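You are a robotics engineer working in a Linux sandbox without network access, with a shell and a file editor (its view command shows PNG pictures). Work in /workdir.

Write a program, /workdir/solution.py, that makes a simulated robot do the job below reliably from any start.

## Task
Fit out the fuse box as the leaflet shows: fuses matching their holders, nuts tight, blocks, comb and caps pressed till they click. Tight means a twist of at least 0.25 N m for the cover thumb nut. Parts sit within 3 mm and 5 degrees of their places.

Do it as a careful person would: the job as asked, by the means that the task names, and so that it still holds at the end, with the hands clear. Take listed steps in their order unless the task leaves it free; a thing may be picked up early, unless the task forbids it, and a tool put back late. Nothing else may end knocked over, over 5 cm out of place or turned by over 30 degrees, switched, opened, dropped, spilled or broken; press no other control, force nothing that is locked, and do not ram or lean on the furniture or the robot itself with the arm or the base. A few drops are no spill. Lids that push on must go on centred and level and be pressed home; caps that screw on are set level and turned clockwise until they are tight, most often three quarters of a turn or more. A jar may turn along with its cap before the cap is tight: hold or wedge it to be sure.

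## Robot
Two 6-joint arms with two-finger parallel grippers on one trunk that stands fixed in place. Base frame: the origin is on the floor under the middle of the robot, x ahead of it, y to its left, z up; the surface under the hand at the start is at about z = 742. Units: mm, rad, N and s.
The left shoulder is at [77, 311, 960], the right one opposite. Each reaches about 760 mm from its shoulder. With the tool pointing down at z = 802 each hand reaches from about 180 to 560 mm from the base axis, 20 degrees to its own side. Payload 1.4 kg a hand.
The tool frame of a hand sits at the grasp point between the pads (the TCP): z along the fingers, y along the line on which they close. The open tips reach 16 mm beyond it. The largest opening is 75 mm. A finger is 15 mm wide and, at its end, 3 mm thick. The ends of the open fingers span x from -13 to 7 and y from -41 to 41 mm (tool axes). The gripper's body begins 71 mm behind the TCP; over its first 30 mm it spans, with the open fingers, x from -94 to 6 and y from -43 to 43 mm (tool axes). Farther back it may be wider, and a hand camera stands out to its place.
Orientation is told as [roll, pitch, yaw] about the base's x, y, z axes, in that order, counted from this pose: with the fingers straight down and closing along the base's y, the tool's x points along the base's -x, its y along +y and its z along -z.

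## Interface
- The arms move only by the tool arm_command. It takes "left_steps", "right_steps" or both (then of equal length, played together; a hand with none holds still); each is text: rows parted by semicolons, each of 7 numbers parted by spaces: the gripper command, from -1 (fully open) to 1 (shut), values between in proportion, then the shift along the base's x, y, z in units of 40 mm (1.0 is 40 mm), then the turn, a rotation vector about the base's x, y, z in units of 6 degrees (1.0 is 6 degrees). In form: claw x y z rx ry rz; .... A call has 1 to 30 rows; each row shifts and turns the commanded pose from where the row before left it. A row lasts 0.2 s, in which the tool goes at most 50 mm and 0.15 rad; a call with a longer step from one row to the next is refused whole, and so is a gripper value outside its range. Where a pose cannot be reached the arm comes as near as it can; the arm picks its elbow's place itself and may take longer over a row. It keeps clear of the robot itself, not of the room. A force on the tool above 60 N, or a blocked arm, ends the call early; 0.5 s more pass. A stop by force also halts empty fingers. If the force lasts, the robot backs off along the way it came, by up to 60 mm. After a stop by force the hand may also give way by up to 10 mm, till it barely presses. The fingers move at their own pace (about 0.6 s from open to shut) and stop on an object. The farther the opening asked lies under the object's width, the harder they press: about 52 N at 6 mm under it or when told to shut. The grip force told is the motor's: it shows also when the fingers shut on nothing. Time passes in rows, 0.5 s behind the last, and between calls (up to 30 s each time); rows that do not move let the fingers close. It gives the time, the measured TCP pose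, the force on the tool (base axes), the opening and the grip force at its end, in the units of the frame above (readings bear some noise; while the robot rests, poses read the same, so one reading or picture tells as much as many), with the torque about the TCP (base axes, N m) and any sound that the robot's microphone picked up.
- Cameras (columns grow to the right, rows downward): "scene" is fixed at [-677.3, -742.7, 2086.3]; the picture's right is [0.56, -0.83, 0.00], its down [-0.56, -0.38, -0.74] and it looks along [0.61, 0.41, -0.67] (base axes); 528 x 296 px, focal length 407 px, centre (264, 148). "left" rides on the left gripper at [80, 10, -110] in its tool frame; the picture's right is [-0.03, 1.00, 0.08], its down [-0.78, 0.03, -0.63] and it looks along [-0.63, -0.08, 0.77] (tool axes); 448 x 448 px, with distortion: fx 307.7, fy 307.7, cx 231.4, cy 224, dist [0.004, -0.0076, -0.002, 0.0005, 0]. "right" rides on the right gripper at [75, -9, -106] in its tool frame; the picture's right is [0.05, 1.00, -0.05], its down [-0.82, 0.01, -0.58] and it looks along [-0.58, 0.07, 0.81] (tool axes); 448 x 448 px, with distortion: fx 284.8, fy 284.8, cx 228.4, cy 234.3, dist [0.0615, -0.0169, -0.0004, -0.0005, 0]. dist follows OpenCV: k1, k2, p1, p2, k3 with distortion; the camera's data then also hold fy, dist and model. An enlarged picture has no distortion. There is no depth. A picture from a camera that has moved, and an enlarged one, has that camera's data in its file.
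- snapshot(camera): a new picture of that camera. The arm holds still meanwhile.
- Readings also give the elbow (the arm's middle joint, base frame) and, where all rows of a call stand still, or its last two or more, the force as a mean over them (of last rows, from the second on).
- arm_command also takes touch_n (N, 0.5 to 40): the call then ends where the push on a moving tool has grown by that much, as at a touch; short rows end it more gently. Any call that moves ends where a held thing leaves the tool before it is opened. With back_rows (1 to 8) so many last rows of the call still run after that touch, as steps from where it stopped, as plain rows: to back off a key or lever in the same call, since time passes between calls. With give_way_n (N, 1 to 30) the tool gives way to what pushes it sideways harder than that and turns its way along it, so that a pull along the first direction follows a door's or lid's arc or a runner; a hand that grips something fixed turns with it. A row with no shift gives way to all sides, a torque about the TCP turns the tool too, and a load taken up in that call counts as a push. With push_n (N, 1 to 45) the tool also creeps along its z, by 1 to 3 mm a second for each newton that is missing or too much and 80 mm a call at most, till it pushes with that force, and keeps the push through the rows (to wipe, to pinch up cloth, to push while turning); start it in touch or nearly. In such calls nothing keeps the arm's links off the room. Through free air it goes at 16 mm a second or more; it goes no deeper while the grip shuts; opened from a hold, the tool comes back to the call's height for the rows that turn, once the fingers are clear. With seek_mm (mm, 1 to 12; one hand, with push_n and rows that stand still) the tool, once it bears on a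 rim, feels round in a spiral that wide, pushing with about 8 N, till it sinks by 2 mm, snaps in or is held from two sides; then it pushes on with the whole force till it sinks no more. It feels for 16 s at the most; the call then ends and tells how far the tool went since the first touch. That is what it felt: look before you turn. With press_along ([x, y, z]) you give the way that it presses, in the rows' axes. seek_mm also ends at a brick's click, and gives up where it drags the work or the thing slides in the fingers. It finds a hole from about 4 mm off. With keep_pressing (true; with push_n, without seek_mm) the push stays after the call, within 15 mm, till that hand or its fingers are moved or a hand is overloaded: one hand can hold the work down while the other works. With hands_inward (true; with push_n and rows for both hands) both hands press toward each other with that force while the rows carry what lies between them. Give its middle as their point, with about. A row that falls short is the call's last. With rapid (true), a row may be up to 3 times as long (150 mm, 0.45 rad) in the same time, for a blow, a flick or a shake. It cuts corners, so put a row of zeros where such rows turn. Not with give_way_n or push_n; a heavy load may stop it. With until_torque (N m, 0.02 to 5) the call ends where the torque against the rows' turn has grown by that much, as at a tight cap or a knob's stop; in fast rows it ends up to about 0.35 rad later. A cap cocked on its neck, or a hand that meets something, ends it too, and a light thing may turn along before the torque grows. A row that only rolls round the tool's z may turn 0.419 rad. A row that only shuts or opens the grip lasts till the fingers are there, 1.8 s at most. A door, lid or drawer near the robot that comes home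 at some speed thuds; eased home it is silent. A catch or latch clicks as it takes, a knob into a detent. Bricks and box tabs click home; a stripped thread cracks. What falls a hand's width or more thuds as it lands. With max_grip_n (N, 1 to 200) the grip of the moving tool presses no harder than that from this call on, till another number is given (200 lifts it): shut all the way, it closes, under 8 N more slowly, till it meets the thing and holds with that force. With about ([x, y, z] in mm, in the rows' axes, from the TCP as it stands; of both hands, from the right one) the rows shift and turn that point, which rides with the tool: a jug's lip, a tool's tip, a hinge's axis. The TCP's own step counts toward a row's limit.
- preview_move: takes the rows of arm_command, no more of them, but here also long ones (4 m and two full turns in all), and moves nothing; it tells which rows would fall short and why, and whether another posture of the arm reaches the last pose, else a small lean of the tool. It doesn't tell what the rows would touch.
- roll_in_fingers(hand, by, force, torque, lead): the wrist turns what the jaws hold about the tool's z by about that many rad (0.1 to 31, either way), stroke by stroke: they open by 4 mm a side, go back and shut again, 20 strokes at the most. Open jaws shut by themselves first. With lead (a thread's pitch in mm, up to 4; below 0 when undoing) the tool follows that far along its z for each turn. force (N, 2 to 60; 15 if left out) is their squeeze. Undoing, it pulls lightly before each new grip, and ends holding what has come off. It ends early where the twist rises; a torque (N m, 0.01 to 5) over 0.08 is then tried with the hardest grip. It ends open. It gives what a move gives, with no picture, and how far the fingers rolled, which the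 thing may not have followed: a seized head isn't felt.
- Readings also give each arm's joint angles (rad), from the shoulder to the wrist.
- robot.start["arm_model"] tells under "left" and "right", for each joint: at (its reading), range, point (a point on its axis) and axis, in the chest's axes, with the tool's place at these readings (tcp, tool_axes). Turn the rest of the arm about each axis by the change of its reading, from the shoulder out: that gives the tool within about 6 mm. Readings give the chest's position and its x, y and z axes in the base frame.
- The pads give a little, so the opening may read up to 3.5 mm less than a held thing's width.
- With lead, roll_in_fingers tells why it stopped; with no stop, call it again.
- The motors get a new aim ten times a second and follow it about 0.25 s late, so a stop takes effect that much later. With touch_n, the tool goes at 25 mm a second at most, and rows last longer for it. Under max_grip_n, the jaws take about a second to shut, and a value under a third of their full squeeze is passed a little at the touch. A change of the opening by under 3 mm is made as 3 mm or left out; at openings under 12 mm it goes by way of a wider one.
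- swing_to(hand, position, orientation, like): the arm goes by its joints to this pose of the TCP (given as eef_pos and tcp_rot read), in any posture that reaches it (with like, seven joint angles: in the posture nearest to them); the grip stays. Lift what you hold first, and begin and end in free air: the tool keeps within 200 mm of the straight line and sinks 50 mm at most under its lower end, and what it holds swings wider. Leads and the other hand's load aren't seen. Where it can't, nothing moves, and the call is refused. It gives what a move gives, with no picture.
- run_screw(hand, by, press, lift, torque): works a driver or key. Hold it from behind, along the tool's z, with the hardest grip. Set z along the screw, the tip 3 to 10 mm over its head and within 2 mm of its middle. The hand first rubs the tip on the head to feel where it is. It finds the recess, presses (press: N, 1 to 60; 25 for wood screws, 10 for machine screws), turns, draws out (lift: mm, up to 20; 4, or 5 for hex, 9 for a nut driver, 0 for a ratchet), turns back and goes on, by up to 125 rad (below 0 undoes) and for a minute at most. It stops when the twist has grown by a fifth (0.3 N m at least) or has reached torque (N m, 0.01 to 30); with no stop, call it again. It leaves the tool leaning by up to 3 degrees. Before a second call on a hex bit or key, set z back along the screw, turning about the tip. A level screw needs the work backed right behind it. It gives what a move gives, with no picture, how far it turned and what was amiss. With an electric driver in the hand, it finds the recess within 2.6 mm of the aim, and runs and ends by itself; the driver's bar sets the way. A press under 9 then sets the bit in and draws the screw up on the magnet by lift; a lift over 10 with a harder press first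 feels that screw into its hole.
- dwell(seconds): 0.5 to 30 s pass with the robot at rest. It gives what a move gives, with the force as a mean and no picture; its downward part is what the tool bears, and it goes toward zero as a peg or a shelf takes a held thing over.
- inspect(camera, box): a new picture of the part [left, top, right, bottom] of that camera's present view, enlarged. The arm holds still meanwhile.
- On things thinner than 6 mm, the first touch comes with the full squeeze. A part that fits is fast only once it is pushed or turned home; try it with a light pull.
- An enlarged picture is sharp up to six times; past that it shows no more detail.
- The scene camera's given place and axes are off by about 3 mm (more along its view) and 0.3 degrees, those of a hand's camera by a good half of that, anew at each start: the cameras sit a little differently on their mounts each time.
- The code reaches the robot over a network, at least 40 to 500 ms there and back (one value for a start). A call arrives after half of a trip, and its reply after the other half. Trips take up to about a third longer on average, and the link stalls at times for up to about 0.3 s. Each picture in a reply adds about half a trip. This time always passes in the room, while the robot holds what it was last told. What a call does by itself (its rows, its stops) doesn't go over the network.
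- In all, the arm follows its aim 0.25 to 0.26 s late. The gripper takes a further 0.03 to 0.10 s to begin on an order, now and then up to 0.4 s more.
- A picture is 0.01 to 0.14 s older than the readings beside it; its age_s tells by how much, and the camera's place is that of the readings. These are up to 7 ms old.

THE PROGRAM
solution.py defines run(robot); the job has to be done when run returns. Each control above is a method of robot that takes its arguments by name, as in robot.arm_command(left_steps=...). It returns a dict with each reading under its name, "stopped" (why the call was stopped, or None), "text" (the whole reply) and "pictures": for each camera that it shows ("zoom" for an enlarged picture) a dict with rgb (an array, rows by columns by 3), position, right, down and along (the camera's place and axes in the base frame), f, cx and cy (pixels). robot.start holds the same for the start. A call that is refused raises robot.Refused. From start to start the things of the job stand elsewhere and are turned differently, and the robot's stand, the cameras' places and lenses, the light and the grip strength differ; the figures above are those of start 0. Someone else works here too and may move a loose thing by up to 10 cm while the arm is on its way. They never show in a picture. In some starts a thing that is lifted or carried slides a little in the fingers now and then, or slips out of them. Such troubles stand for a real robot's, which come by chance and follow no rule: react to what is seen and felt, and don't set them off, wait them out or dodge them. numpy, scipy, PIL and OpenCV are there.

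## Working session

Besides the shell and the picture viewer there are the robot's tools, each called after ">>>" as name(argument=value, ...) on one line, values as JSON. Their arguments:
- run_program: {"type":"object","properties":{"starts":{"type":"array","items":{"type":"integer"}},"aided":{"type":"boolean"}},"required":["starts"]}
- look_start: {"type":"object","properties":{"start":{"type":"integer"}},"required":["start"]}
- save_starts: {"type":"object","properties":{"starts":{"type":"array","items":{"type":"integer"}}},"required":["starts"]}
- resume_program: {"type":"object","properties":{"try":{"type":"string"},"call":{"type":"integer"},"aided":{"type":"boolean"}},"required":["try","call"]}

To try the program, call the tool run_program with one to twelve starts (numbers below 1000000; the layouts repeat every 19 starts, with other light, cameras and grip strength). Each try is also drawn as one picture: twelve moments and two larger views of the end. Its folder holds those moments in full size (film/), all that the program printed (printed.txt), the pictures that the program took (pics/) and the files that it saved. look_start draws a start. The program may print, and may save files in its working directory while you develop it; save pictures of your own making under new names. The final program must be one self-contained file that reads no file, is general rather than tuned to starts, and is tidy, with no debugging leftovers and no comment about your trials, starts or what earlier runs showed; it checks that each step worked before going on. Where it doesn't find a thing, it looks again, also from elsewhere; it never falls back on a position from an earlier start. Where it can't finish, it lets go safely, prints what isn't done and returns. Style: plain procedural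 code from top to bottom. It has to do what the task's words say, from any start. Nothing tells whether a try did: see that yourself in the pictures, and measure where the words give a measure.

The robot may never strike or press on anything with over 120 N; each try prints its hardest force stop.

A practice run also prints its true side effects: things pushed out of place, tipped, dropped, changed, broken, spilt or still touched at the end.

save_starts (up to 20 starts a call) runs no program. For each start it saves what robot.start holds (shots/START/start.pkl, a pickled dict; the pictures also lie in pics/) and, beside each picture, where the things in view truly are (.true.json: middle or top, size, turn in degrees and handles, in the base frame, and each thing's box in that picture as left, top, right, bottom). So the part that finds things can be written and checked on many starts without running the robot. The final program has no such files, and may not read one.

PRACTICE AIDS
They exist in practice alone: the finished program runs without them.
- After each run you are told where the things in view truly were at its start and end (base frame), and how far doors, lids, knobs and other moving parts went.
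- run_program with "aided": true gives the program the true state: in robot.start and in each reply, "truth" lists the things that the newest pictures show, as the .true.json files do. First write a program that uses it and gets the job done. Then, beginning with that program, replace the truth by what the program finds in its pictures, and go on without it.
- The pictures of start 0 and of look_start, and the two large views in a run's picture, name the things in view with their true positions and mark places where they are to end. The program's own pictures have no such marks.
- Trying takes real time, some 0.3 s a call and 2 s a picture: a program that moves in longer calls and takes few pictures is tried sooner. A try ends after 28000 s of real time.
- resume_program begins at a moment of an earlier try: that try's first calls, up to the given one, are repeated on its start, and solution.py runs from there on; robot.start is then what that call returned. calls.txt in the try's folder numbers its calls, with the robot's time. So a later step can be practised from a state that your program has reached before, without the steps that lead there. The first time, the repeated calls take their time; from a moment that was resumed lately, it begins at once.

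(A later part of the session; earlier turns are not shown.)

```bash
cd /workdir && cat src/l_job.py src/i_plan.py
```

```text
# ---------------------------------------------------------------------------
# The job
# ---------------------------------------------------------------------------
WORK_X = 450


def steps_of(world):
    """The parts in the leaflet's order, each with its seat."""
    def parts(kind):
        return sorted((t for t in world.things if t.kind == kind), key=lambda t: (*world.box.colour, None).index(t.colour))

    slots = (1, 2, 3, 4)
    places = {"isolator": (0,), "holder": slots, "comb": (0,), "cover": (0,), "nut": (-1, 1), "fuse": slots, "cap": slots}
    return [(thing, seat_of(world, thing, place)) for kind in places for thing, place in zip(parts(kind), places[kind])]


def loose_parts(world):
    """The parts that lie about, the nearest first."""
    return sorted((t for t, _ in steps_of(world) if t.seat is None and t.T is not None), key=lambda t: t.T[0, 3])


def find_lost(world):
    for lost in (t for t in world.things if t.T is None):
        search(world, lost.last_seen)


def next_leg(world, thing, seat):
    """The next leg to the seat if there is a way to it, or else to a handy place: by a sure grip, or failing that by a slanted one."""
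    if seat is not None and (thing.kind not in BLOCKS or thing.ends_known or thing.T[2, 2] > 0.5):
        leg = leg_to_seat(world, thing, seat)
        if leg.cost < np.inf:
            return leg
    leg = leg_aside(world, thing, grips_of(thing.kind, thing.size))
    return leg if leg.cost < np.inf else leg_aside(world, thing, slanted_grips(thing))


def draw_nearer(world, thing):
    """Slide a part that no grip reaches to where one does, or as far as a straight move goes on the way there."""
    maps, outline = surroundings(world, thing), apply(thing.T, outline_points(thing))
    moves = np.array(list(itertools.product(range(-200, 1, 20), range(-200, 201, 20), [0])))
    room = headroom(maps[EASY], outline + 3 * EZ + np.linspace(moves / 12, moves, 12)[:, :, None])
    moves, straight = moves[room[-1] > 0], (room.min(0) > 0)[room[-1] > 0]
    flat = Record(**{**vars(thing), "T": laid_flat(world, thing, thing.T)})
    to_go = 30 * np.min([grip_costs(world, thing, shift([0 * EX, *moves]) @ flat.T, grips, maps)[1:].min((1, 2), initial=30)
                         for grips in (grips_of(thing.kind, thing.size), slanted_grips(flat))], 0)
    apart = length(moves[:, None] - moves)
    for _ in range(30):
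        to_go = np.where(apart < 30, to_go + apart, np.inf).min(1, initial=np.inf)
    costs = np.where(straight & moves.any(1), to_go + 0.5 * length(moves), np.inf)
    for move in moves[np.argsort(costs)[:min(12, np.isfinite(costs).sum())]]:
        depth = ((centre_of(thing) - outline) @ unit(move)).max()
        points = [(*(centre_of(thing) - back * unit(move))[:2], world.table_z + 4) for back in spaced(4, depth + 14, 4)]
        arm, start = drag_start(world, thing, move, points, 0)
        if arm:
            log(thing, 'DRAG', move, arm.hand, start[:3, 2], apply(start, 14 * EZ) - centre_of(thing))
            drag(world, arm, start, move + 6 * unit(move), 0, 2 * (np.ptp(outline[:, 2]) < 30))
            thing.T, thing.last_seen = None, centre_of(thing) + move
            return
    raise Trouble(f"no hand reaches the {name_of(thing)}")


def free_up(world, thing):
    """Take away a part that is in the hand's way, or else slide the thing itself."""
    others = {t.number: t for t in loose_parts(world) if t is not thing}
    leg = next_leg(Record(**{**vars(world), "things": [t for t in world.things if t.number not in others]}), thing, None)
    q = joints_for(leg.arm, leg.start @ leg.grip)[0]
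    for other in others.values() if leg.cost < np.inf else ():
        if clearance(leg.arm, q, leg.width + 7, height_maps(0, [(solids_of(other), other.T)])) < 0:
            if next_leg(world, other, None).cost < np.inf:
                return deliver(world, other, None)
    draw_nearer(world, thing)


def deliver(world, thing, seat):
    """Bring a part to its seat or, without one, to a handy place."""
    if any(arm.held for arm in world.arms):
        raise Trouble("a hand is not free")
    for _ in range(15):
        checkpoint(world)  # dev
        find_lost(world)
        thing.last_seen = centre_of(thing)
        leg = next_leg(world, thing, seat)
        log(thing, 'LEG', leg.arm.hand, leg.cost, 'table' if leg.end is not None else 'hand' if leg.taken else 'seat', math.acos(min(1, -(leg.start @ leg.grip)[2, 2])) / DEG, leg.width, thing.last_seen[:2])
        if leg.cost == np.inf:
            free_up(world, thing)
        elif not pick_up(world, thing, leg):
            continue
        elif length(difference(leg.grip, leg.arm.grasp)[:2]) > 12 * DEG:
            put_aside(world, leg.arm)
        elif leg.end is None:
            if leg.taken:
                hand_over(world, leg.arm, leg.taken)
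            return mount(world, other_arm(world, leg.arm) if leg.taken else leg.arm, leg.seat)
        else:
            put_down(world, leg.arm, leg.end)
        if seat is None and leg.cost < np.inf:
            return search(world, thing.last_seen)
    raise Trouble(f"the {name_of(thing)} could not be brought to its seat")


def slide_box(world, goal, tolerance):
    """Draw the box nearer by its front wall, or push it back by its board, till it stands level with the goal."""
    box = world.box
    for tries_left in (3, 2, 1, 0):
        way = apply(inverse(box.T), goal)[1]
        if abs(way) < tolerance:
            return
        points = spaced((0, -51, 28), (0, -33, 28), 4) if way < 0 else spaced((0, -102, 7), (0, -110, 7), 2)
        move = (way + 4 * np.sign(way)) * box.T[:3, 1]
        arm, start = drag_start(world, box, move, apply(box.T, box.size * points), FULL_OPENING)
        log(box, 'SLIDE', way, arm and (arm.hand, start[:3, 2]))
        if arm is None or not tries_left:
            raise Trouble("the box could not be slid to its place")
        drag(world, arm, start, move, FULL_OPENING, 0)
        note_box(world, box.T @ shift(way * EY))
        find_box(world)


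def make_room(world, home):
    """Draw the box to where the hands reach all its seats, and fetch the parts that it will bar once it is built up."""
    if any(t.seat is not None for t in world.things): return  # dev
    pull = max(home[0, 3] - WORK_X, 0) / home[0, 1]
    half = world.size * np.array([125, 90]) + 12
    world.reserved = [([cuboid(half[0], (-half[1] - pull, half[1]), (0, 100), "black")], home)]
    lane = height_maps(0, world.reserved)[TIGHT]
    find_lost(world)
    for thing in loose_parts(world):
        if pull > 15 and headroom(lane, apply(thing.T, outline_points(thing))) < 0 and apply(inverse(home), centre_of(thing))[1] < 0:
            deliver(world, thing, None)
    slide_box(world, apply(home, -pull * EY), 15)
    built = [(solids_of(thing), world.box.T @ seat) for thing, seat in steps_of(world)]
    for thing in loose_parts(world):
        if pick_costs(world, thing, grips_of(thing.kind, thing.size), built)[1].min() > 4:
            deliver(world, thing, None)


def fit_part(world, thing, seat):
    """Fit a part; if an earlier try left it at its seat, see first whether that will do."""
    centre = centre_of(thing, world.box.T @ seat)
    if length(thing.last_seen - centre) < 50:
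        arm = nearest_arm(world, centre)
        look_from(world, arm, [centre], (-0.6, 0.5 * SIDE[arm.hand], 1), 220, thing)
        if secure(world, arm, thing, seat):
            return
    deliver(world, thing, seat)


def clear_hand(world, arm):
    """Bring a hand up and back from wherever it was stopped, and put down what it still holds."""
    take_in(world, world.robot.dwell(seconds=1))
    if arm.held and arm.gap < 2.5:
        arm.held.T, arm.held = None, None
    if clearance(arm, arm.q, arm.gap, surroundings(world, arm.held), HAND_BALL, load=load_of(arm)) < 5:
        for _ in range(2):
            play(world, arm, [arm.q], 0.3)
        if not arm.held or arm.held.fast:
            let_go(world, arm, 6)
        withdraw(world, arm, 30)
    if arm.held:
        put_aside(world, arm)
    park(world, arm)


def clear_hands(world):
    """The higher hand goes first. Both get a second turn, as one may have been in the other's way."""
    for arm in 2 * sorted(world.arms, key=lambda arm: (bool(arm.held), -tool_pose(arm)[2, 3])):
        with suppress(Trouble, world.robot.Refused):
            clear_hand(world, arm)
    world.seating = None


def persist(world, step, *arguments):
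    """Try a step till it works; after trouble the hands come clear and look at the box anew."""
    for attempt in itertools.count():
        try:
            if attempt:
                clear_hands(world)
                find_box(world)
            return step(world, *arguments)
        except (Trouble, ValueError, world.robot.Refused) as trouble:
            if attempt == 9:
                raise
            log_trouble(trouble)
            print("Trying again:", trouble)


def do_job(world):
    home = world.box.T
    home = world.home = getattr(world, "home", home)  # dev
    persist(world, make_room, home)
    for thing, seat in steps_of(world):
        if thing.seat is not None: continue  # dev
        persist(world, fit_part, thing, seat)
    checkpoint(world)  # dev
    persist(world, slide_box, home[:3, 3], 30)


def run(robot):
    world = new_world(robot)
    try:
        try:
            survey(world, 0)
        except Trouble as trouble:
            log_trouble(trouble)
            print("Looking again:", trouble)
            survey(world, 1)
        checkpoint(world)  # dev
        do_job(world)
        print("The fuse box is fitted out.")
    except (Trouble, ValueError, robot.Refused) as trouble:
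        log_trouble(trouble)
        print("Stopped:", trouble)
        print("Not fitted:", ", ".join(name_of(t) for t in world.things if t.kind in STRAIGHT and t.seat is None) or "nothing")
    clear_hands(world)


# ---------------------------------------------------------------------------
# Planning: which hand takes a part, by which grip, and where it is put down or handed over on the way
# ---------------------------------------------------------------------------
BLOCK_Z = 24.5
# With the elbow bent less than this (rad), the readings tell the hand's place only roughly
STRETCHED = 0.95
HANDY_PLACES, REGRIP_PLACES = ((360, 380), (360, -380), (500, 480), (500, -480)), ((330, 0), (380, 300), (380, -300))
# How far a part goes straight down onto its seat, and how far the hand may lean there (degrees)
STRAIGHT = {"isolator": 21, "holder": 21, "comb": 12, "cover": 21, "nut": 18, "fuse": 28, "cap": 18}
MOST_LEAN = {"isolator": 32, "holder": 32, "comb": 42, "cover": 52, "nut": 42, "fuse": 52, "cap": 42}


def seat_of(world, thing, place):
    """The pose in the box's frame of a part in this slot (from the isolator's, which is 0) or on this side."""
    x = SLOT_EDGES[place:place + 2].mean() if thing.kind != "nut" else STUD_X * place
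    return shift(world.size * np.array({
        "comb": (4.1, TERMINAL_Y, BLOCK_Z + SHOULDER_Z - 8.6), "cover": (0, 0, RIM_Z), "nut": (x, 0, RIM_Z + COVER_Z),
        "fuse": (x, 0, BLOCK_Z + SHOULDER_Z), "cap": (x, 0, BLOCK_Z + NOSE_Z)}.get(thing.kind, (x, 0, BLOCK_Z))))


def grip_table(rows):
    return Record(T=np.reshape([row[0] for row in rows], (-1, 4, 4)), width=np.array([row[1] for row in rows]),
                  cost=np.array([row[2] for row in rows]))


def pinch_poses(point, axis):
    """The tool's poses all round that close along this axis with the pads on this point."""
    z = rot(axis, np.arange(0, 360, 5) * DEG) @ np.roll(axis, 1)
    return np.concatenate([pose(np.stack([np.cross(y, z), y + 0 * z, z], -1), point - PAD_Z * z) for y in (axis, -axis)])


def low_poses(point, axis, up):
    """Pinches of a thin thing that touches the table at this point: however they lean, the fingers end just over the table."""
    T = pinch_poses(point, axis)
    T = T[T[:, :3, 2] @ up < -0.7]
    return shift(np.outer(1.8 - ((apply(T, gripper_balls(0)[0]) - point) @ up).min(1), up)) @ T


def bar_grips(size):
    """Grips on the bar of a comb that lies on its side, with one finger midway between two pins."""
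    grips = []
    for x, up in itertools.product((np.mean(COMB_PINS[:2]), np.mean(COMB_PINS[3:])), (EY, -EY)):
        for T in low_poses(size * ((x, 0, 11.55) - 5 * up), EZ, up):
            T = shift(spaced(-8 * EX, 8 * EX, 0.5)) @ T
            across, _, along = apply(inverse(T), size * np.outer(COMB_PINS, EX)).T
            room = np.max([along - 16, across - 7, 0.62 * (finger_back(along) - across)], 0).min(0) - 2 * size
            if room.max() > 1.5:
                grips.append((T[room.argmax()], 5.9 * size, 1 + 12 / room.max() ** 2))
    return grips


@functools.lru_cache(None)
def grips_of(kind, size):
    """The ways to hold a kind of thing: the tool's pose in the thing's frame, the width held, and a cost.
    Only those that cost less than 1 serve for seating it."""
    half = 17.8 if kind == "isolator" else 10.8
    pinches = {
        "cover": [((x, -45.85, 40), EY, 14.9, abs(x) / 50) for x in (0, -25, 25)]
                 + [((x, 0, 27), EX, 39.2, 12) for x in (-82.4, 82.4)] + [((0, 42.45, 27), EY, 39.2, 6)],
        "comb": [((0, y, 21.5), EX, 24, abs(y) / 3) for y in (0, -3.5, 3.5)] + [((0, 0, 22.5), EY, 9.6, 0)],
        "fuse": [((x, 0, 33), EY, 10, abs(x) / 7) for x in (0, -3.5, 3.5)],
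        "cap": [((0, 0, 14), EY, 18.8, 0)] + [((x, 0, z), EY, 18.8, 1) for x in (-2, 2) for z in (7, 16)],
        "nut": [((0, 0, z), EY, 24.6, cost) for z, cost in ((11, 0), (13.5, 1), (2.5, 1))],
    }.get(kind, [((x, 0, 44), EY, 44, abs(x) / 20) for x in (0, -4, 4)]
          + [((0, y, z), EX, 2 * half, 1) for y, z in ((0, 40), (-30, 18), (30, 18))]
          + [((0, y, 14.9), EZ, SHOULDER_Z, 1) for y in (-35, 35)])
    grips = [(T, size * width, cost) for point, axis, width, cost in pinches for T in pinch_poses(size * np.array(point), axis)]
    if kind == "fuse":
        grips += [(T, 10 * size, 1) for T in low_poses(size * np.array([5, 0, 31]), EY, -EX)]
    return grip_table(grips + (bar_grips(size) if kind == "comb" else []))


def alike_poses(thing, T):
    """Groups of poses that a round thing's symmetry makes the same as T; those in a group differ only in heading."""
    if thing.kind not in ROUND:
        return [T[None]]
    end_over_end = shift(2 * middle_of(solids_of(thing)) * EZ) @ spin(EY, math.pi)
    if abs(T[2, 2]) > 0.5:
        return [T @ spin(EZ, np.arange(0, 360, 15) * DEG)]
    return [T[None], (T @ end_over_end)[None]][:1 + (thing.kind == "fuse")]


def slanted_grips(thing):
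    """Grips with one finger lower than the other, which need a wider opening. They take a thing that is propped up
    or lies too far off for other grips, but serve only to bring it to a better place."""
    grips, found = grips_of(thing.kind, thing.size), []
    if np.abs(thing.T[2, :3]).max() < math.cos(7 * DEG):
        widths = grips.width + 5 * np.round(8 * np.abs((thing.T @ grips.T)[:, 2, 1]))
        return Record(T=grips.T, width=np.minimum(widths, FULL_OPENING - 7), cost=grips.cost + 5)
    levels = corners_at(thing, thing.T)[:, 2]
    for T, width in zip(thing.T @ grips.T, grips.width):
        for slant in np.array([-35, -25, -15, 15, 25, 35]) * DEG if T[2, 2] < -0.55 else ():
            slanted = T @ shift(14 * EZ) @ spin(EX, slant) @ shift(-14 * EZ)
            across = round(width + 0.5 * np.ptp(levels) * abs(slant))
            lower, upper = np.sort(apply(slanted, gripper_balls(across + 7)[0][:12])[:, 2].reshape(2, -1).min(1))
            if 1.3 + (across + 7 + width) / 2 * abs(slanted[2, 1]) < 0.65 * np.ptp(levels):
                slanted[2, 3] += max(levels.min() + 1.3 - lower, levels.max() - np.clip(0.45 * np.ptp(levels), 9, 17) - upper)
                found.append((inverse(thing.T) @ slanted, across, 3 + 8 * abs(slant)))
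    return grip_table(found)


def grip_costs(world, thing, poses, grips, maps, straight=12, spare=7):
    """What each grip of each arm costs (endless if it can't be had) at poses that differ only in heading and place."""
    costs = np.full((len(poses), 2, len(grips.T)), np.inf)
    alone = height_maps(world.table_z, [(solids_of(thing), poses[0])])
    lean = np.arccos(-(poses[0] @ grips.T)[:, 2, 2].clip(-1, 1))
    for (k, arm), width in itertools.product(enumerate(world.arms), np.unique(grips.width[lean < 70 * DEG])):
        which = np.flatnonzero((lean < 70 * DEG) & (grips.width == width))
        tips, body = (apply(poses[0] @ grips.T[which], balls) for balls in hand_balls(arm, width + 7))
        which = which[(headroom(alone[TIGHT], tips) > 0) & (headroom(alone[HAND_BALL], body) > 0)]
        rows, columns = np.nonzero(arm_joints(arm.hand, poses[:, None] @ grips.T[which])[1] > -0.1)
        if len(rows):
            q, room = joints_for(arm, poses[rows] @ grips.T[which[columns]])
            room = np.minimum(room, arm_joints(arm.hand, shift(straight * EZ) @ arm_chain(arm.hand, q)[0])[1])
            cost = strain(room) + 30 * np.maximum(STRETCHED - q[:, 2], 0) ** 2
            cramped = (clearance(arm, q, width + 12, maps, EASY) < 1) & (cost < np.inf)
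            if cramped.any():
                cost[cramped] += np.where(clearance(arm, q[cramped], width + spare, maps) < 0, np.inf, 0.5)
            pads = apply(poses[rows] @ grips.T[which[columns]], gripper_balls(round(width - 3))[0])
            cost += headroom(maps[EASY], pads) < -0.5
            costs[rows, k, which[columns]] = np.where(headroom(maps[TIGHT], pads) < -0.5, np.inf, cost)
    return costs + 0.8 * lean ** 2 + 0.3 * grips.cost


def seat_costs(world, thing, seat):
    """The poses on a seat, and the costs of the grips there."""
    poses, grips = alike_poses(thing, world.box.T @ seat)[0], grips_of(thing.kind, thing.size)
    costs = grip_costs(world, thing, poses, grips, surroundings(world, thing), STRAIGHT[thing.kind] + 5, 3)
    lean = np.arccos(-grips.T[:, 2, 2].clip(-1, 1)) / (MOST_LEAN[thing.kind] * DEG)
    return poses, costs + np.where((lean < 1) & (grips.cost < 1), 1.5 * lean ** 2, np.inf)


def free_spots(world, thing, maps, wishes):
    """For each wished place, a spot on the table near it that has room for the thing and the fingers."""
    room = 10 * ndimage.distance_transform_edt(maps[HAND_BALL][::10, ::10] < 10 * (world.table_z + HAND_BALL + 2))
    room -= length(np.ptp(corners_of(solids_of(thing))[:, :2], axis=0)) / 2
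    places = MAP_CORNER + 10 * np.stack(np.indices(room.shape)[::-1], -1)
    scores = [np.where(room > 0, np.minimum(room, 45), -1e4) - 0.2 * length(places - wish) for wish in wishes]
    return [(*places.reshape(-1, 2)[score.argmax()], world.table_z) for score in scores]


def rests_of(world, thing, may_turn=True):
    """How the thing can be put down: as it lies or, with a sure grip, nearer to upright.
    Caps and nuts are too low for a full quarter turn, so they are let go a little tilted."""
    solids, rests = solids_of(thing), [shift(-np.append(centre_of(thing)[:2], world.table_z)) @ laid_flat(world, thing, thing.T)]
    for rest in resting_poses(thing.kind, solids) if may_turn else ():
        if rest[2, 2] > rests[0][2, 2] + 0.5:
            rests += [set_on_level(solids, spin(EY, tilt * DEG) @ rest) for tilt in ((-10, 10) if thing.kind in ("cap", "nut") else (0,))]
    return rests


def stations(world, thing, rests, grips, maps, wishes):
    """Poses in which the thing can be put down near these places, and the costs of the grips there."""
    places = shift(free_spots(world, thing, maps, wishes))[:, None] @ spin(EZ, np.arange(0, 360, 20) * DEG)
    groups = [places.reshape(-1, 4, 4) @ rest for rest in rests]
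    poses, costs = np.concatenate(groups), np.concatenate([grip_costs(world, thing, g, grips, maps, 25) for g in groups])
    return poses, costs + 0.02 * np.maximum(poses[:, 0, 3, None, None] - 420, 0)


def handovers(world, grips, to_go):
    """For each grip of each arm: the cost onward if the other hand takes the thing over, in what pose and by which grip."""
    turns = np.array(list(itertools.product(range(0, 360, 20), (-35, 0, 35), range(-90, 91, 30)))) * DEG
    poses = pose(Rotation.from_euler("ZYX", turns).as_matrix(), (380, 0, world.table_z + 190))
    T = poses[:, None] @ grips.T
    efforts = [np.where((T[..., 2, 2] < -0.25) & (SIDE[hand] * apply(T, WRIST_IN_TOOL)[..., 1] > 70),
                        strain(arm_joints(hand, np.stack([T, T @ shift(-50 * EZ)]))[1].min(0) - 0.15), np.inf) for hand in HANDS]
    costs, meetings = np.full(to_go.shape, np.inf), {}
    for k, (giver, taker) in enumerate((world.arms, world.arms[::-1])):
        for taken in np.argsort(to_go[1 - k])[:min(12, np.isfinite(to_go[1 - k]).sum())]:
            clouds = [cKDTree(apply(grips.T[taken], balls)) for balls in hand_balls(taker, grips.width[taken] + 14)]
            both = efforts[k] + efforts[1 - k][:, taken, None] + to_go[1 - k, taken] + 2
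            for given in np.flatnonzero(both.min(0) < costs[k]):
                room = min(cloud.query(apply(grips.T[given], balls))[0].min() - radius - other_radius
                           for balls, radius in zip(hand_balls(giver, grips.width[given] + 10), (2, HAND_BALL))
                           for cloud, other_radius in zip(clouds, (2, HAND_BALL)))
                if room > 1 and both[:, given].min() + 6 / room < costs[k, given]:
                    costs[k, given] = both[:, given].min() + 6 / room
                    meetings[k, given] = poses[both[:, given].argmin()], taken
    return costs, meetings


def way_out(world, thing):
    """How far a part must come straight up from where it is, and how little wider than it the fingers may open."""
    return (12, 7) if on_table(world, thing, thing.T) else (STRAIGHT[thing.kind] + 5, 4)


def pick_costs(world, thing, grips, also=()):
    """The poses that the thing may be taken to have, and the costs of the grips; those like earlier ones cost more."""
    maps, groups = surroundings(world, thing, also), alike_poses(thing, thing.T)
    costs = np.concatenate([grip_costs(world, thing, g, grips, maps, *way_out(world, thing)) for g in groups])
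    for tried in thing.grips_tried:
        costs += 0.5 * ((grips.T[:, :3, :3] * tried[:3, :3]).sum((1, 2)) > 2.9)
    return np.concatenate(groups), costs


def best_leg(world, grips, starts, picks, to_go):
    """The start of the cheapest way: its pose, arm and grip."""
    start, k, grip = np.unravel_index((picks + to_go).argmin(), picks.shape)
    return Record(start=starts[start], arm=world.arms[k], index=(k, grip), grip=grips.T[grip], width=grips.width[grip],
                  cost=(picks + to_go).min(), end=None, taken=None)


def leg_to_seat(world, thing, seat):
    """The next leg of a part's way: to its seat, to the other hand, or to a place on the table to be gripped anew."""
    grips = grips_of(thing.kind, thing.size)
    (starts, picks), (seats, mounts) = pick_costs(world, thing, grips), seat_costs(world, thing, seat)
    finish = mounts.min(0)
    leg = best_leg(world, grips, starts, picks, finish)
    if leg.cost > 2.5 + picks.min():
        places, puts = stations(world, thing, rests_of(world, thing), grips, surroundings(world, thing), REGRIP_PLACES)
        handed, meetings = handovers(world, grips, finish) if thing.kind == "comb" else (finish, {})
        to_go = np.minimum(finish, handed)
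        for _ in range(4):
            by_table = puts + (puts + to_go).min((1, 2), keepdims=True) + 1.5
            to_go = np.minimum(to_go, by_table.min(0))
        leg = best_leg(world, grips, starts, picks, to_go)
        if to_go[leg.index] < min(finish[leg.index], handed[leg.index]):
            leg.end = places[by_table[(..., *leg.index)].argmin()]
        elif to_go[leg.index] < finish[leg.index]:
            meeting, taken = meetings[leg.index]
            leg.taken = Record(start=meeting, grip=grips.T[taken], width=grips.width[taken])
            leg.index = 1 - leg.index[0], taken
    leg.seat = inverse(world.box.T) @ seats[mounts[(..., *leg.index)].argmin()]
    return leg


def leg_aside(world, thing, grips):
    """A leg to a handy place on the table, where the thing should stand upright if that is easily done."""
    starts, picks = pick_costs(world, thing, grips)
    rests = rests_of(world, thing, grips is grips_of(thing.kind, thing.size))
    places, puts = stations(world, thing, rests, grips, surroundings(world, thing, world.reserved), HANDY_PLACES)
    puts += 2 * (places[:, 2, 2, None, None] < 0.5)
    leg = best_leg(world, grips, starts, picks, puts.min(0))
    leg.end = places[puts[(..., *leg.index)].argmin()]
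    return leg
```

```bash
cd /workdir && cat src/j_hands.py src/f_move.py
```

```text
# ---------------------------------------------------------------------------
# Picking up, putting down, handing over and dragging
# ---------------------------------------------------------------------------
IN_HAND_SPREAD = (2, 3, 2, 2, 1, 2)


def way_up(world, arm, T, straight):
    """Poses from T up till the hand is clear. Past the straight part it tips outward, which keeps it within reach."""
    heights = np.array([0, straight, *np.arange(straight + 15, 140, 15)])
    tipping = np.cross(unit((T[:3, 3] - arm_base(arm.hand)) * (1, 1, 0)), EZ)
    poses = pose(rot(tipping, np.maximum(heights - straight, 0) / 450) @ T[:3, :3], T[:3, 3] + np.outer(heights, EZ))
    q, room = joints_for(arm, poses)
    free = clearance(arm, q, max(arm.gap, arm.opening), surroundings(world, arm.held), HAND_BALL, load=load_of(arm)) > 5
    last = np.append(free & (heights > 35), True).argmax()
    return poses[(np.arange(len(poses)) <= last) & ((room > 0.01) | (heights == 0))]


def come_over(world, arm, T, straight=12):
    """Bring the hand over the pose T. Returns the way down, which ends the straight part above it."""
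    park(world, other_arm(world, arm))
    way = way_up(world, arm, T, straight)[::-1]
    if len(way) < 2:
        raise Trouble(f"that is out of the {arm.hand} arm's reach")
    travel(world, arm, joints_for(arm, way[0])[0])
    settle(world, arm, way[0], 2)
    return way[:-1]


def withdraw(world, arm, straight=12):
    way = way_up(world, arm, tool_pose(arm), straight)[1:]
    if len(way):
        steer(world, arm, way, 0.35)


def close_on(world, arm, thing, grip, width):
    set_opening(world, arm, 0, max_grip_n=25 if thing.kind == "fuse" else 200)
    log(thing, 'closed', arm.gap, width, difference(thing.T @ grip, tool_pose(arm)) / (DEG, DEG, DEG, 1, 1, 1))
    if not np.clip((0.7 - abs(tool_pose(arm)[2, 1])) * width, 2, max(width - 4.5, 2)) < arm.gap < width + 2.5:
        thing.ends_known = False
        raise Trouble(f"the fingers closed to {arm.gap:.1f} mm, not on the {name_of(thing)}")
    return nudged(grip, difference(thing.T @ grip, tool_pose(arm)) * (0, 1, 0, 1, 0, 1))


def let_go(world, arm, spare):
    arm.held = None
    set_opening(world, arm, arm.gap + 2 + spare)


def check_grip(world, arm):
    """See how the held thing sits in the fingers; it may have tipped or swung between them."""
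    thing, solids, others = arm.held, solids_of(arm.held), bodies_of(world, arm.held)
    look, pads = [close_up(world, arm, corners_at(thing, thing.T), 15)], tool_pose(arm) @ shift(PAD_Z * EZ)
    best = fit_widely(look, solids, thing.T, others, IN_HAND_SPREAD, (6, 3, 1.5, 1), pads)
    for angle, axis in itertools.product((12, -12, 22, -22, 32, -32), (EX, EY)):
        if best.support < 0.55:
            swung = pads @ spin(axis, angle * DEG) @ inverse(pads) @ thing.T
            fit = fit_edges(look, solids, swung, others, IN_HAND_SPREAD, (6, 3, 1.5, 1), pads)
            best = fit if fit.support > best.support + 0.1 else best
    log(thing, 'in hand', best.support, difference(arm.grasp, inverse(best.T) @ tool_pose(arm)) / (DEG, DEG, DEG, 1, 1, 1), draw=(look, solids, best.T))
    if best.support > 0.5:
        arm.grasp, thing.T = inverse(best.T) @ tool_pose(arm), best.T


def pick_up(world, thing, leg):
    """Take the thing from where it lies. Returns False if a last look shows that it lies otherwise than planned."""
    arm, maps, (straight, spare) = leg.arm, surroundings(world), way_out(world, thing)
    arm.opening = min(leg.width + 35, FULL_OPENING)
    thing.grips_tried.append(leg.grip)
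    way = come_over(world, arm, leg.start @ leg.grip, straight)
    examine(world, arm, thing, leg.start)
    if thing.T is None or length(difference(leg.start, thing.T) * (60, 60, 60, 1, 1, 1)) > 8:
        return False
    q, way = joints_for(arm, thing.T @ leg.grip)[0], thing.T @ inverse(leg.start) @ way
    spare = max([spare] + [s for s in (12, 20) if clearance(arm, q, leg.width + s, maps, EASY) > 0])
    set_opening(world, arm, leg.width + spare)
    steer(world, arm, way)
    settle(world, arm, way[-1], 1.2)
    if q[2] < STRETCHED:
        look = [close_up(world, arm, corners_at(thing, thing.T), 15)]
        fit = fit_edges(look, solids_of(thing), thing.T, bodies_of(world, thing), (0.5, 0.5, 1, 4, 4, 2), (6, 3, 1.5, 1))
        log(thing, 'again', q[2], fit.support, centre_of(thing, fit.T) - centre_of(thing), draw=(look, solids_of(thing), fit.T))
        thing.T = fit.T if fit.support > 0.55 else thing.T
    settle(world, arm, thing.T @ leg.grip, 0.8, 4)
    arm.rest = rests_of(world, thing)[0]
    arm.grasp, arm.held = close_on(world, arm, thing, leg.grip, leg.width), thing
    withdraw(world, arm, straight)
    check_grip(world, arm)
    return True


def put_down(world, arm, place):
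    thing = arm.held
    come_over(world, arm, place @ arm.grasp)
    check_grip(world, arm)
    T = place @ arm.grasp
    steer(world, arm, way_up(world, arm, T, 12)[:0:-1])
    settle(world, arm, shift(5 * EZ) @ T, 1.2)
    steer(world, arm, [shift(-2 * EZ) @ T], 0.1)
    let_go(world, arm, 10)
    thing.T = laid_flat(world, thing, thing.T)
    withdraw(world, arm)
    set_opening(world, arm, arm.gap + 25)
    examine(world, arm, thing, thing.T)
    if thing.T is not None and thing.kind in BLOCKS and not thing.ends_known:
        confirm(world, thing, thing.T)


def put_aside(world, arm):
    """Put down what the hand holds, however it holds it: in a way that it can rest or, failing that, as it hangs."""
    thing, k, maps = arm.held, HANDS.index(arm.hand), surroundings(world, arm.held, world.reserved)
    rests = [arm.rest, *resting_poses(thing.kind, solids_of(thing))]
    places, puts = stations(world, thing, rests, grip_table([(arm.grasp, arm.gap, 0)]), maps, HANDY_PLACES)
    hanging = pose(TOOL_DOWN, free_spots(world, thing, maps, HANDY_PLACES)[k]) @ inverse(arm.grasp)
    hanging[2, 3] += max(world.table_z - corners_at(thing, hanging)[:, 2].min(), 20)
    put_down(world, arm, places[puts[:, k].argmin()] if puts[:, k].min() < np.inf else hanging)


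def hand_over(world, giver, leg):
    thing, taker = giver.held, other_arm(world, giver)
    travel(world, giver, joints_for(giver, leg.start @ giver.grasp)[0])
    check_grip(world, giver)
    taker.opening = leg.width + 14
    travel(world, taker, joints_for(taker, thing.T @ leg.grip @ shift(-40 * EZ))[0])
    looks = [close_up(world, arm, apply(thing.T, corners_of(solids_of(thing)))) for arm in (taker, giver)]
    fit = fit_edges(looks, solids_of(thing), thing.T, [], [3] * 6, (6, 3, 2))
    log(thing, 'offered', fit.support, difference(thing.T, fit.T) / (DEG, DEG, DEG, 1, 1, 1), draw=(looks, solids_of(thing), fit.T))
    thing.T = fit_edges(looks[:1], solids_of(thing), fit.T, [], [0.7] * 6, (2, 1)).T
    offset = inverse(tool_pose(giver)) @ thing.T
    giver.grasp = inverse(offset)
    for back, tolerance in ((18, 1.2), (0, 0.7)):
        settle(world, taker, thing.T @ leg.grip @ shift(-back * EZ), tolerance)
    taker.grasp = close_on(world, taker, thing, leg.grip, leg.width)
    taker.held, taker.rest = thing, np.eye(4)
    let_go(world, giver, 8)
    steer(world, giver, tool_pose(giver) @ shift(np.outer((-15, -30, -45), EZ)))
    park(world, giver)
    check_grip(world, taker)


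def drag_start(world, thing, move, points, opening):
    """An arm and its pose to slide the thing from: the fingertips hook behind it, as near to one of the points as they can."""
    step = 180 if opening else 15
    turns = np.array(list(itertools.product(range(0, 360, step), range(0, 71, 5), range(0, 360, step)))) * DEG
    frames = spin(EZ, math.atan2(move[1], move[0])) @ pose(Rotation.from_euler("ZYZ", turns).as_matrix() @ TOOL_DOWN)
    before, after, best = surroundings(world), surroundings(world, thing), (np.inf, None, None)
    for point, arm in itertools.product(points, world.arms):
        T = shift(point) @ frames @ shift(-14 * EZ)
        T = T[arm_joints(arm.hand, T)[1] > -0.05]
        tips = apply(T, gripper_balls(opening)[0])
        rise, *hooks = (np.maximum(0.1 - headroom(before[TIGHT], tips + far * unit(move)), 0) for far in range(0, 17, 4))
        hook = np.max(hooks, 0) - rise
        if (hook > 3).any():
            T = shift(spaced(0 * move, move, 10)[:, None] + np.outer(rise[hook > 3], EZ)) @ T[hook > 3]
            q, room = joints_for(arm, T)
            free = (clearance(arm, q[0], opening, before) > -1) & (clearance(arm, q, opening, after).min(0) > 0)
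            costs = np.where(free, strain(room.min(0)) + 3 * T[0, :, 2, 2] + 0.3 * rise[hook > 3], np.inf)
            if costs.min() < best[0]:
                best = costs.min(), arm, T[0, costs.argmin()]
    return best[1:]


def drag(world, arm, start, move, opening, push):
    """Lead the fingertips along a move in steps, with a level force that grows for as long as they fall behind."""
    arm.opening, way, force, goal = opening, unit(move), -push * EZ, start
    steer(world, arm, come_over(world, arm, start))
    settle(world, arm, shift(4 * EZ) @ start, 1.2, 4)
    steer(world, arm, [start], 0.1, push)
    for _ in range(int(length(move) / 12) + 12):
        done, behind = (apply(a, PAD_Z * EZ) - apply(b, PAD_Z * EZ) for a, b in ((tool_pose(arm), start), (goal, tool_pose(arm))))
        force = np.maximum(force + 0.2 * behind * (1, 1, not push), (-np.inf, -np.inf, -4))
        log(None, 'dragged', done, force, arm.force)
        if done @ way > length(move) - 3 or length(force) > 24:
            break
        goal = shift(min(done @ way + 12, length(move)) * way) @ start
        play(world, arm, [joints_for(arm, goal)[0] + arm.bias + spring_leads(arm, goal)[0] @ force], 0.2)
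    steer(world, arm, [shift(3 * EZ - 3 * way) @ tool_pose(arm)])
    withdraw(world, arm)


# ---------------------------------------------------------------------------
# Moving and looking
# ---------------------------------------------------------------------------
FULL_OPENING, PAD_Z = 75.0, 10.0


class Trouble(Exception):
    """A step did not work; the text says what was seen or felt."""


def listen(world, reply):
    """A click while a part is being seated tells that it is home, a pop that it has come off again."""
    if world.seating and world.seating.kind in CLICKING:
        clicked = "click" in reply["text"] or "snap" in reply["text"]
        world.seating.fast = (world.seating.fast or clicked) and "pop" not in reply["text"]


def take_in(world, reply):
    for arm in world.arms:
        arm.q = arm_joints(arm.hand, read_pose(reply, arm.hand))[0]
        arm.gap = reply[arm.hand + "_finger_gap"]
        arm.force = np.array(reply.get(arm.hand + "_mean force", reply[arm.hand + "_contact_force"]))
        arm.torque = np.array(reply[arm.hand + "_ft_torque"])
        if arm.held:
            arm.held.T = tool_pose(arm) @ inverse(arm.grasp)
            arm.held.last_seen = centre_of(arm.held)
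    log_reply(reply)
    listen(world, reply)


def other_arm(world, arm):
    return world.arms[arm is world.arms[0]]


def tool_pose(arm):
    return true_tool(arm.hand, arm.errors, arm.q)


def joint_path(hand, start, end, pace=1.0):
    """The joints after each row of an even move; pace 1 is as fast as rows may go."""
    poses = arm_chain(hand, np.linspace(start, end, 21))[0]
    steps = difference(poses[:-1], poses[1:])
    rows = 20 * max(length(steps[:, :3]).max() / 0.145, length(steps[:, 3:]).max() / 45) / pace
    return list(np.linspace(start, end, int(rows) + 2)[1:])


def play(world, arm, stops, pace=1.0, still=0, **options):
    """Command the arm through these joint settings, with the fingers told to go to arm.opening."""
    path = [arm.command]
    for q in stops:
        path += joint_path(arm.hand, path[-1], np.clip(q, JOINT_LOW + 0.005, JOINT_HIGH - 0.005), pace)
    path += path[-1:] * still
    for first in range(0, len(path) - 1, 30):
        part = np.array(path[first:first + 31])
        T = arm_chain(arm.hand, part)[0]
        rows = np.column_stack([np.full(len(T) - 1, 1 - 2 * arm.opening / FULL_OPENING), np.diff(T[:, :3, 3], axis=0) / 40,
                                rotvec(T[1:, :3, :3] @ T[:-1, :3, :3].swapaxes(1, 2)) / (6 * DEG)])
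        text = ";".join(" ".join(f"{value:.5f}" for value in row) for row in rows)
        reply = world.robot.arm_command(**{arm.hand + "_steps": text}, **options)
        take_in(world, reply)
        arm.command = part[-1]
        if reply["stopped"] or "out of reach" in reply["text"]:
            take_in(world, world.robot.dwell(seconds=1))
            arm.command, arm.bias = arm.q, 0.0
            raise Trouble(reply["stopped"] or "the arm did not get there")


def spring_leads(arm, T):
    """How far the joints' commands must run ahead per newton that the pads exert, and how far that turns the command."""
    _, points, axes = arm_chain(arm.hand, arm_joints(arm.hand, T)[0])
    leads = 1e-3 * np.cross(axes, apply(T, PAD_Z * EZ) - points) / JOINT_STIFFNESS[:, None]
    return leads, axes.T @ leads


def push_lead(arm, T, push):
    """The lead for a push down. It slants a little where the command would else turn so far that the arm counts as blocked."""
    leads, turns = spring_leads(arm, T)
    excess = max(push - 28 * DEG / length(turns[:, 2]), 0) * turns[:, 2]
    return leads @ np.append(np.linalg.pinv(turns[:, :2]) @ excess, -push)


def steer(world, arm, poses, pace=0.3, push=0.0, **options):
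    """Lead the tool through these poses. The command runs ahead by what the joints' friction holds back."""
    q, room = joints_for(arm, np.array(poses))
    if not len(room) or room.min() < 0:
        raise Trouble(f"that is out of the {arm.hand} arm's reach")
    lag = JOINT_LAG * np.clip(np.diff([arm.q, *q], axis=0) / 0.002, -1, 1)
    play(world, arm, q + arm.bias + ([push_lead(arm, T, push) for T in poses] if push else lag), pace, **options)


def settle(world, arm, T, tolerance, tries=6, point=PAD_Z * EZ):
    """Bring the tool to T in free air, till this point of it is no more than the tolerance off sideways."""
    goal = joints_for(arm, T)[0]
    for k in range(tries):
        off, command = apply(tool_pose(arm), point) - apply(T, point), arm.command + 0.8 * (goal - arm.q)
        if length(off * (1, 1, 0.4)) < tolerance and length(difference(tool_pose(arm), T)[:3]) < 0.02:
            break
        if k == 0 and np.abs(goal - arm.q).max() > 0.02:
            steer(world, arm, [T])
        elif length(difference(*arm_chain(arm.hand, np.array([arm.q, command]))[0])[3:]) < 20:
            play(world, arm, [command], 0.3)
        else:
            break
        lead = arm.command - arm.q
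        arm.bias = np.clip(arm.bias, lead - 1.4 * JOINT_LAG, lead + 1.4 * JOINT_LAG)
    world.settled.append((k, round(float(length(off * (1, 1, 0.4))), 1)))  # dev


def set_opening(world, arm, opening, **options):
    arm.opening = min(max(opening, 0.0), FULL_OPENING)
    play(world, arm, [], still=2, **options)


def hand_body(arm):
    """What a hand hides from the other hand's camera."""
    x, y, z = arm.mount[:3, 3]
    behind = [rod(-44, 0, 42, (-215, -100), "black", 0), cuboid((0, x + 25), (y - 20, y + 20), (z - 35, z + 15), "black", 0)]
    return gripper_shape(round(arm.gap)) + behind, tool_pose(arm)


def picture(world, arm, box=(0, 0, 448, 448)):
    reply = world.robot.inspect(camera=arm.hand, box=[int(v) for v in box])
    listen(world, reply)
    shot = reply["pictures"]["zoom"]
    camera, (solids, T) = true_camera(arm, arm.errors, arm.q), hand_body(other_arm(world, arm))
    riders = [(gripper_shape(round(arm.gap)), inverse(tool_pose(arm)) @ camera), (solids, inverse(T) @ camera)]
    return Record(image=cv2.GaussianBlur(shot["rgb"], (0, 0), 0.7), f=shot["f"], arm=arm, q=arm.q,
                  centre=np.array([shot["cx"], shot["cy"]]) - 0.5, camera=camera,
                  riders=[(solids, inverse(P)) for solids, P in riders if unit(inverse(P)[:3, 3])[2] > 0.5])


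def close_up(world, arm, points, margin=10):
    """An enlarged picture of these points, with a margin in mm."""
    seen = apply(inverse(true_camera(arm, arm.errors, arm.q)), points)
    at = project(arm.lens, seen).clip(0, 448)
    side = np.clip(np.ptp(at, axis=0).max() + 2 * margin * arm.lens.f / max(seen[:, 2].mean(), 50), 90, 448)
    corner = np.clip((at.min(0) + at.max(0) - side) / 2, 0, 448 - side).astype(int)
    return picture(world, arm, (*corner, *(corner + int(side))))


def new_world(robot):
    world = Record(robot=robot, arms=[], things=[], table_z=740.0, size=1.0, seating=None, unexplored=UNEXPLORED, reserved=[])
    for hand in HANDS:
        shot = robot.start["pictures"][hand]
        u, _, v = np.linalg.svd(np.stack([shot["right"], shot["down"], shot["along"]], 1))
        start = read_pose(robot.start, hand)
        world.arms.append(Record(
            hand=hand, errors=np.zeros(len(ERROR_SPREAD)), mount=inverse(start) @ pose(u @ v, shot["position"]),
            lens=Record(f=shot["f"], centre=np.array([shot["cx"], shot["cy"]])),
            command=arm_joints(hand, start)[0], bias=0.0, opening=FULL_OPENING, held=None))
    kit = ([("box", None), ("leaflet", None), ("cover", None), ("rack", None)] + [("holder", c) for c in COLOURS]
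           + [("isolator", None), ("comb", None)] + [("fuse", c) for c in COLOURS] + [("cap", None)] * 4 + [("nut", None)] * 2)
    world.things = [Record(kind=kind, colour=colour, size=1.0, T=None, ends_known=False, last_seen=np.zeros(3),
                           grips_tried=[], turns=0, fast=False, seat=None, number=k) for k, (kind, colour) in enumerate(kit)]
    world.box, world.leaflet = world.things[:2]
    world.settled = []  # dev
    take_in(world, robot.start)
    return world
```

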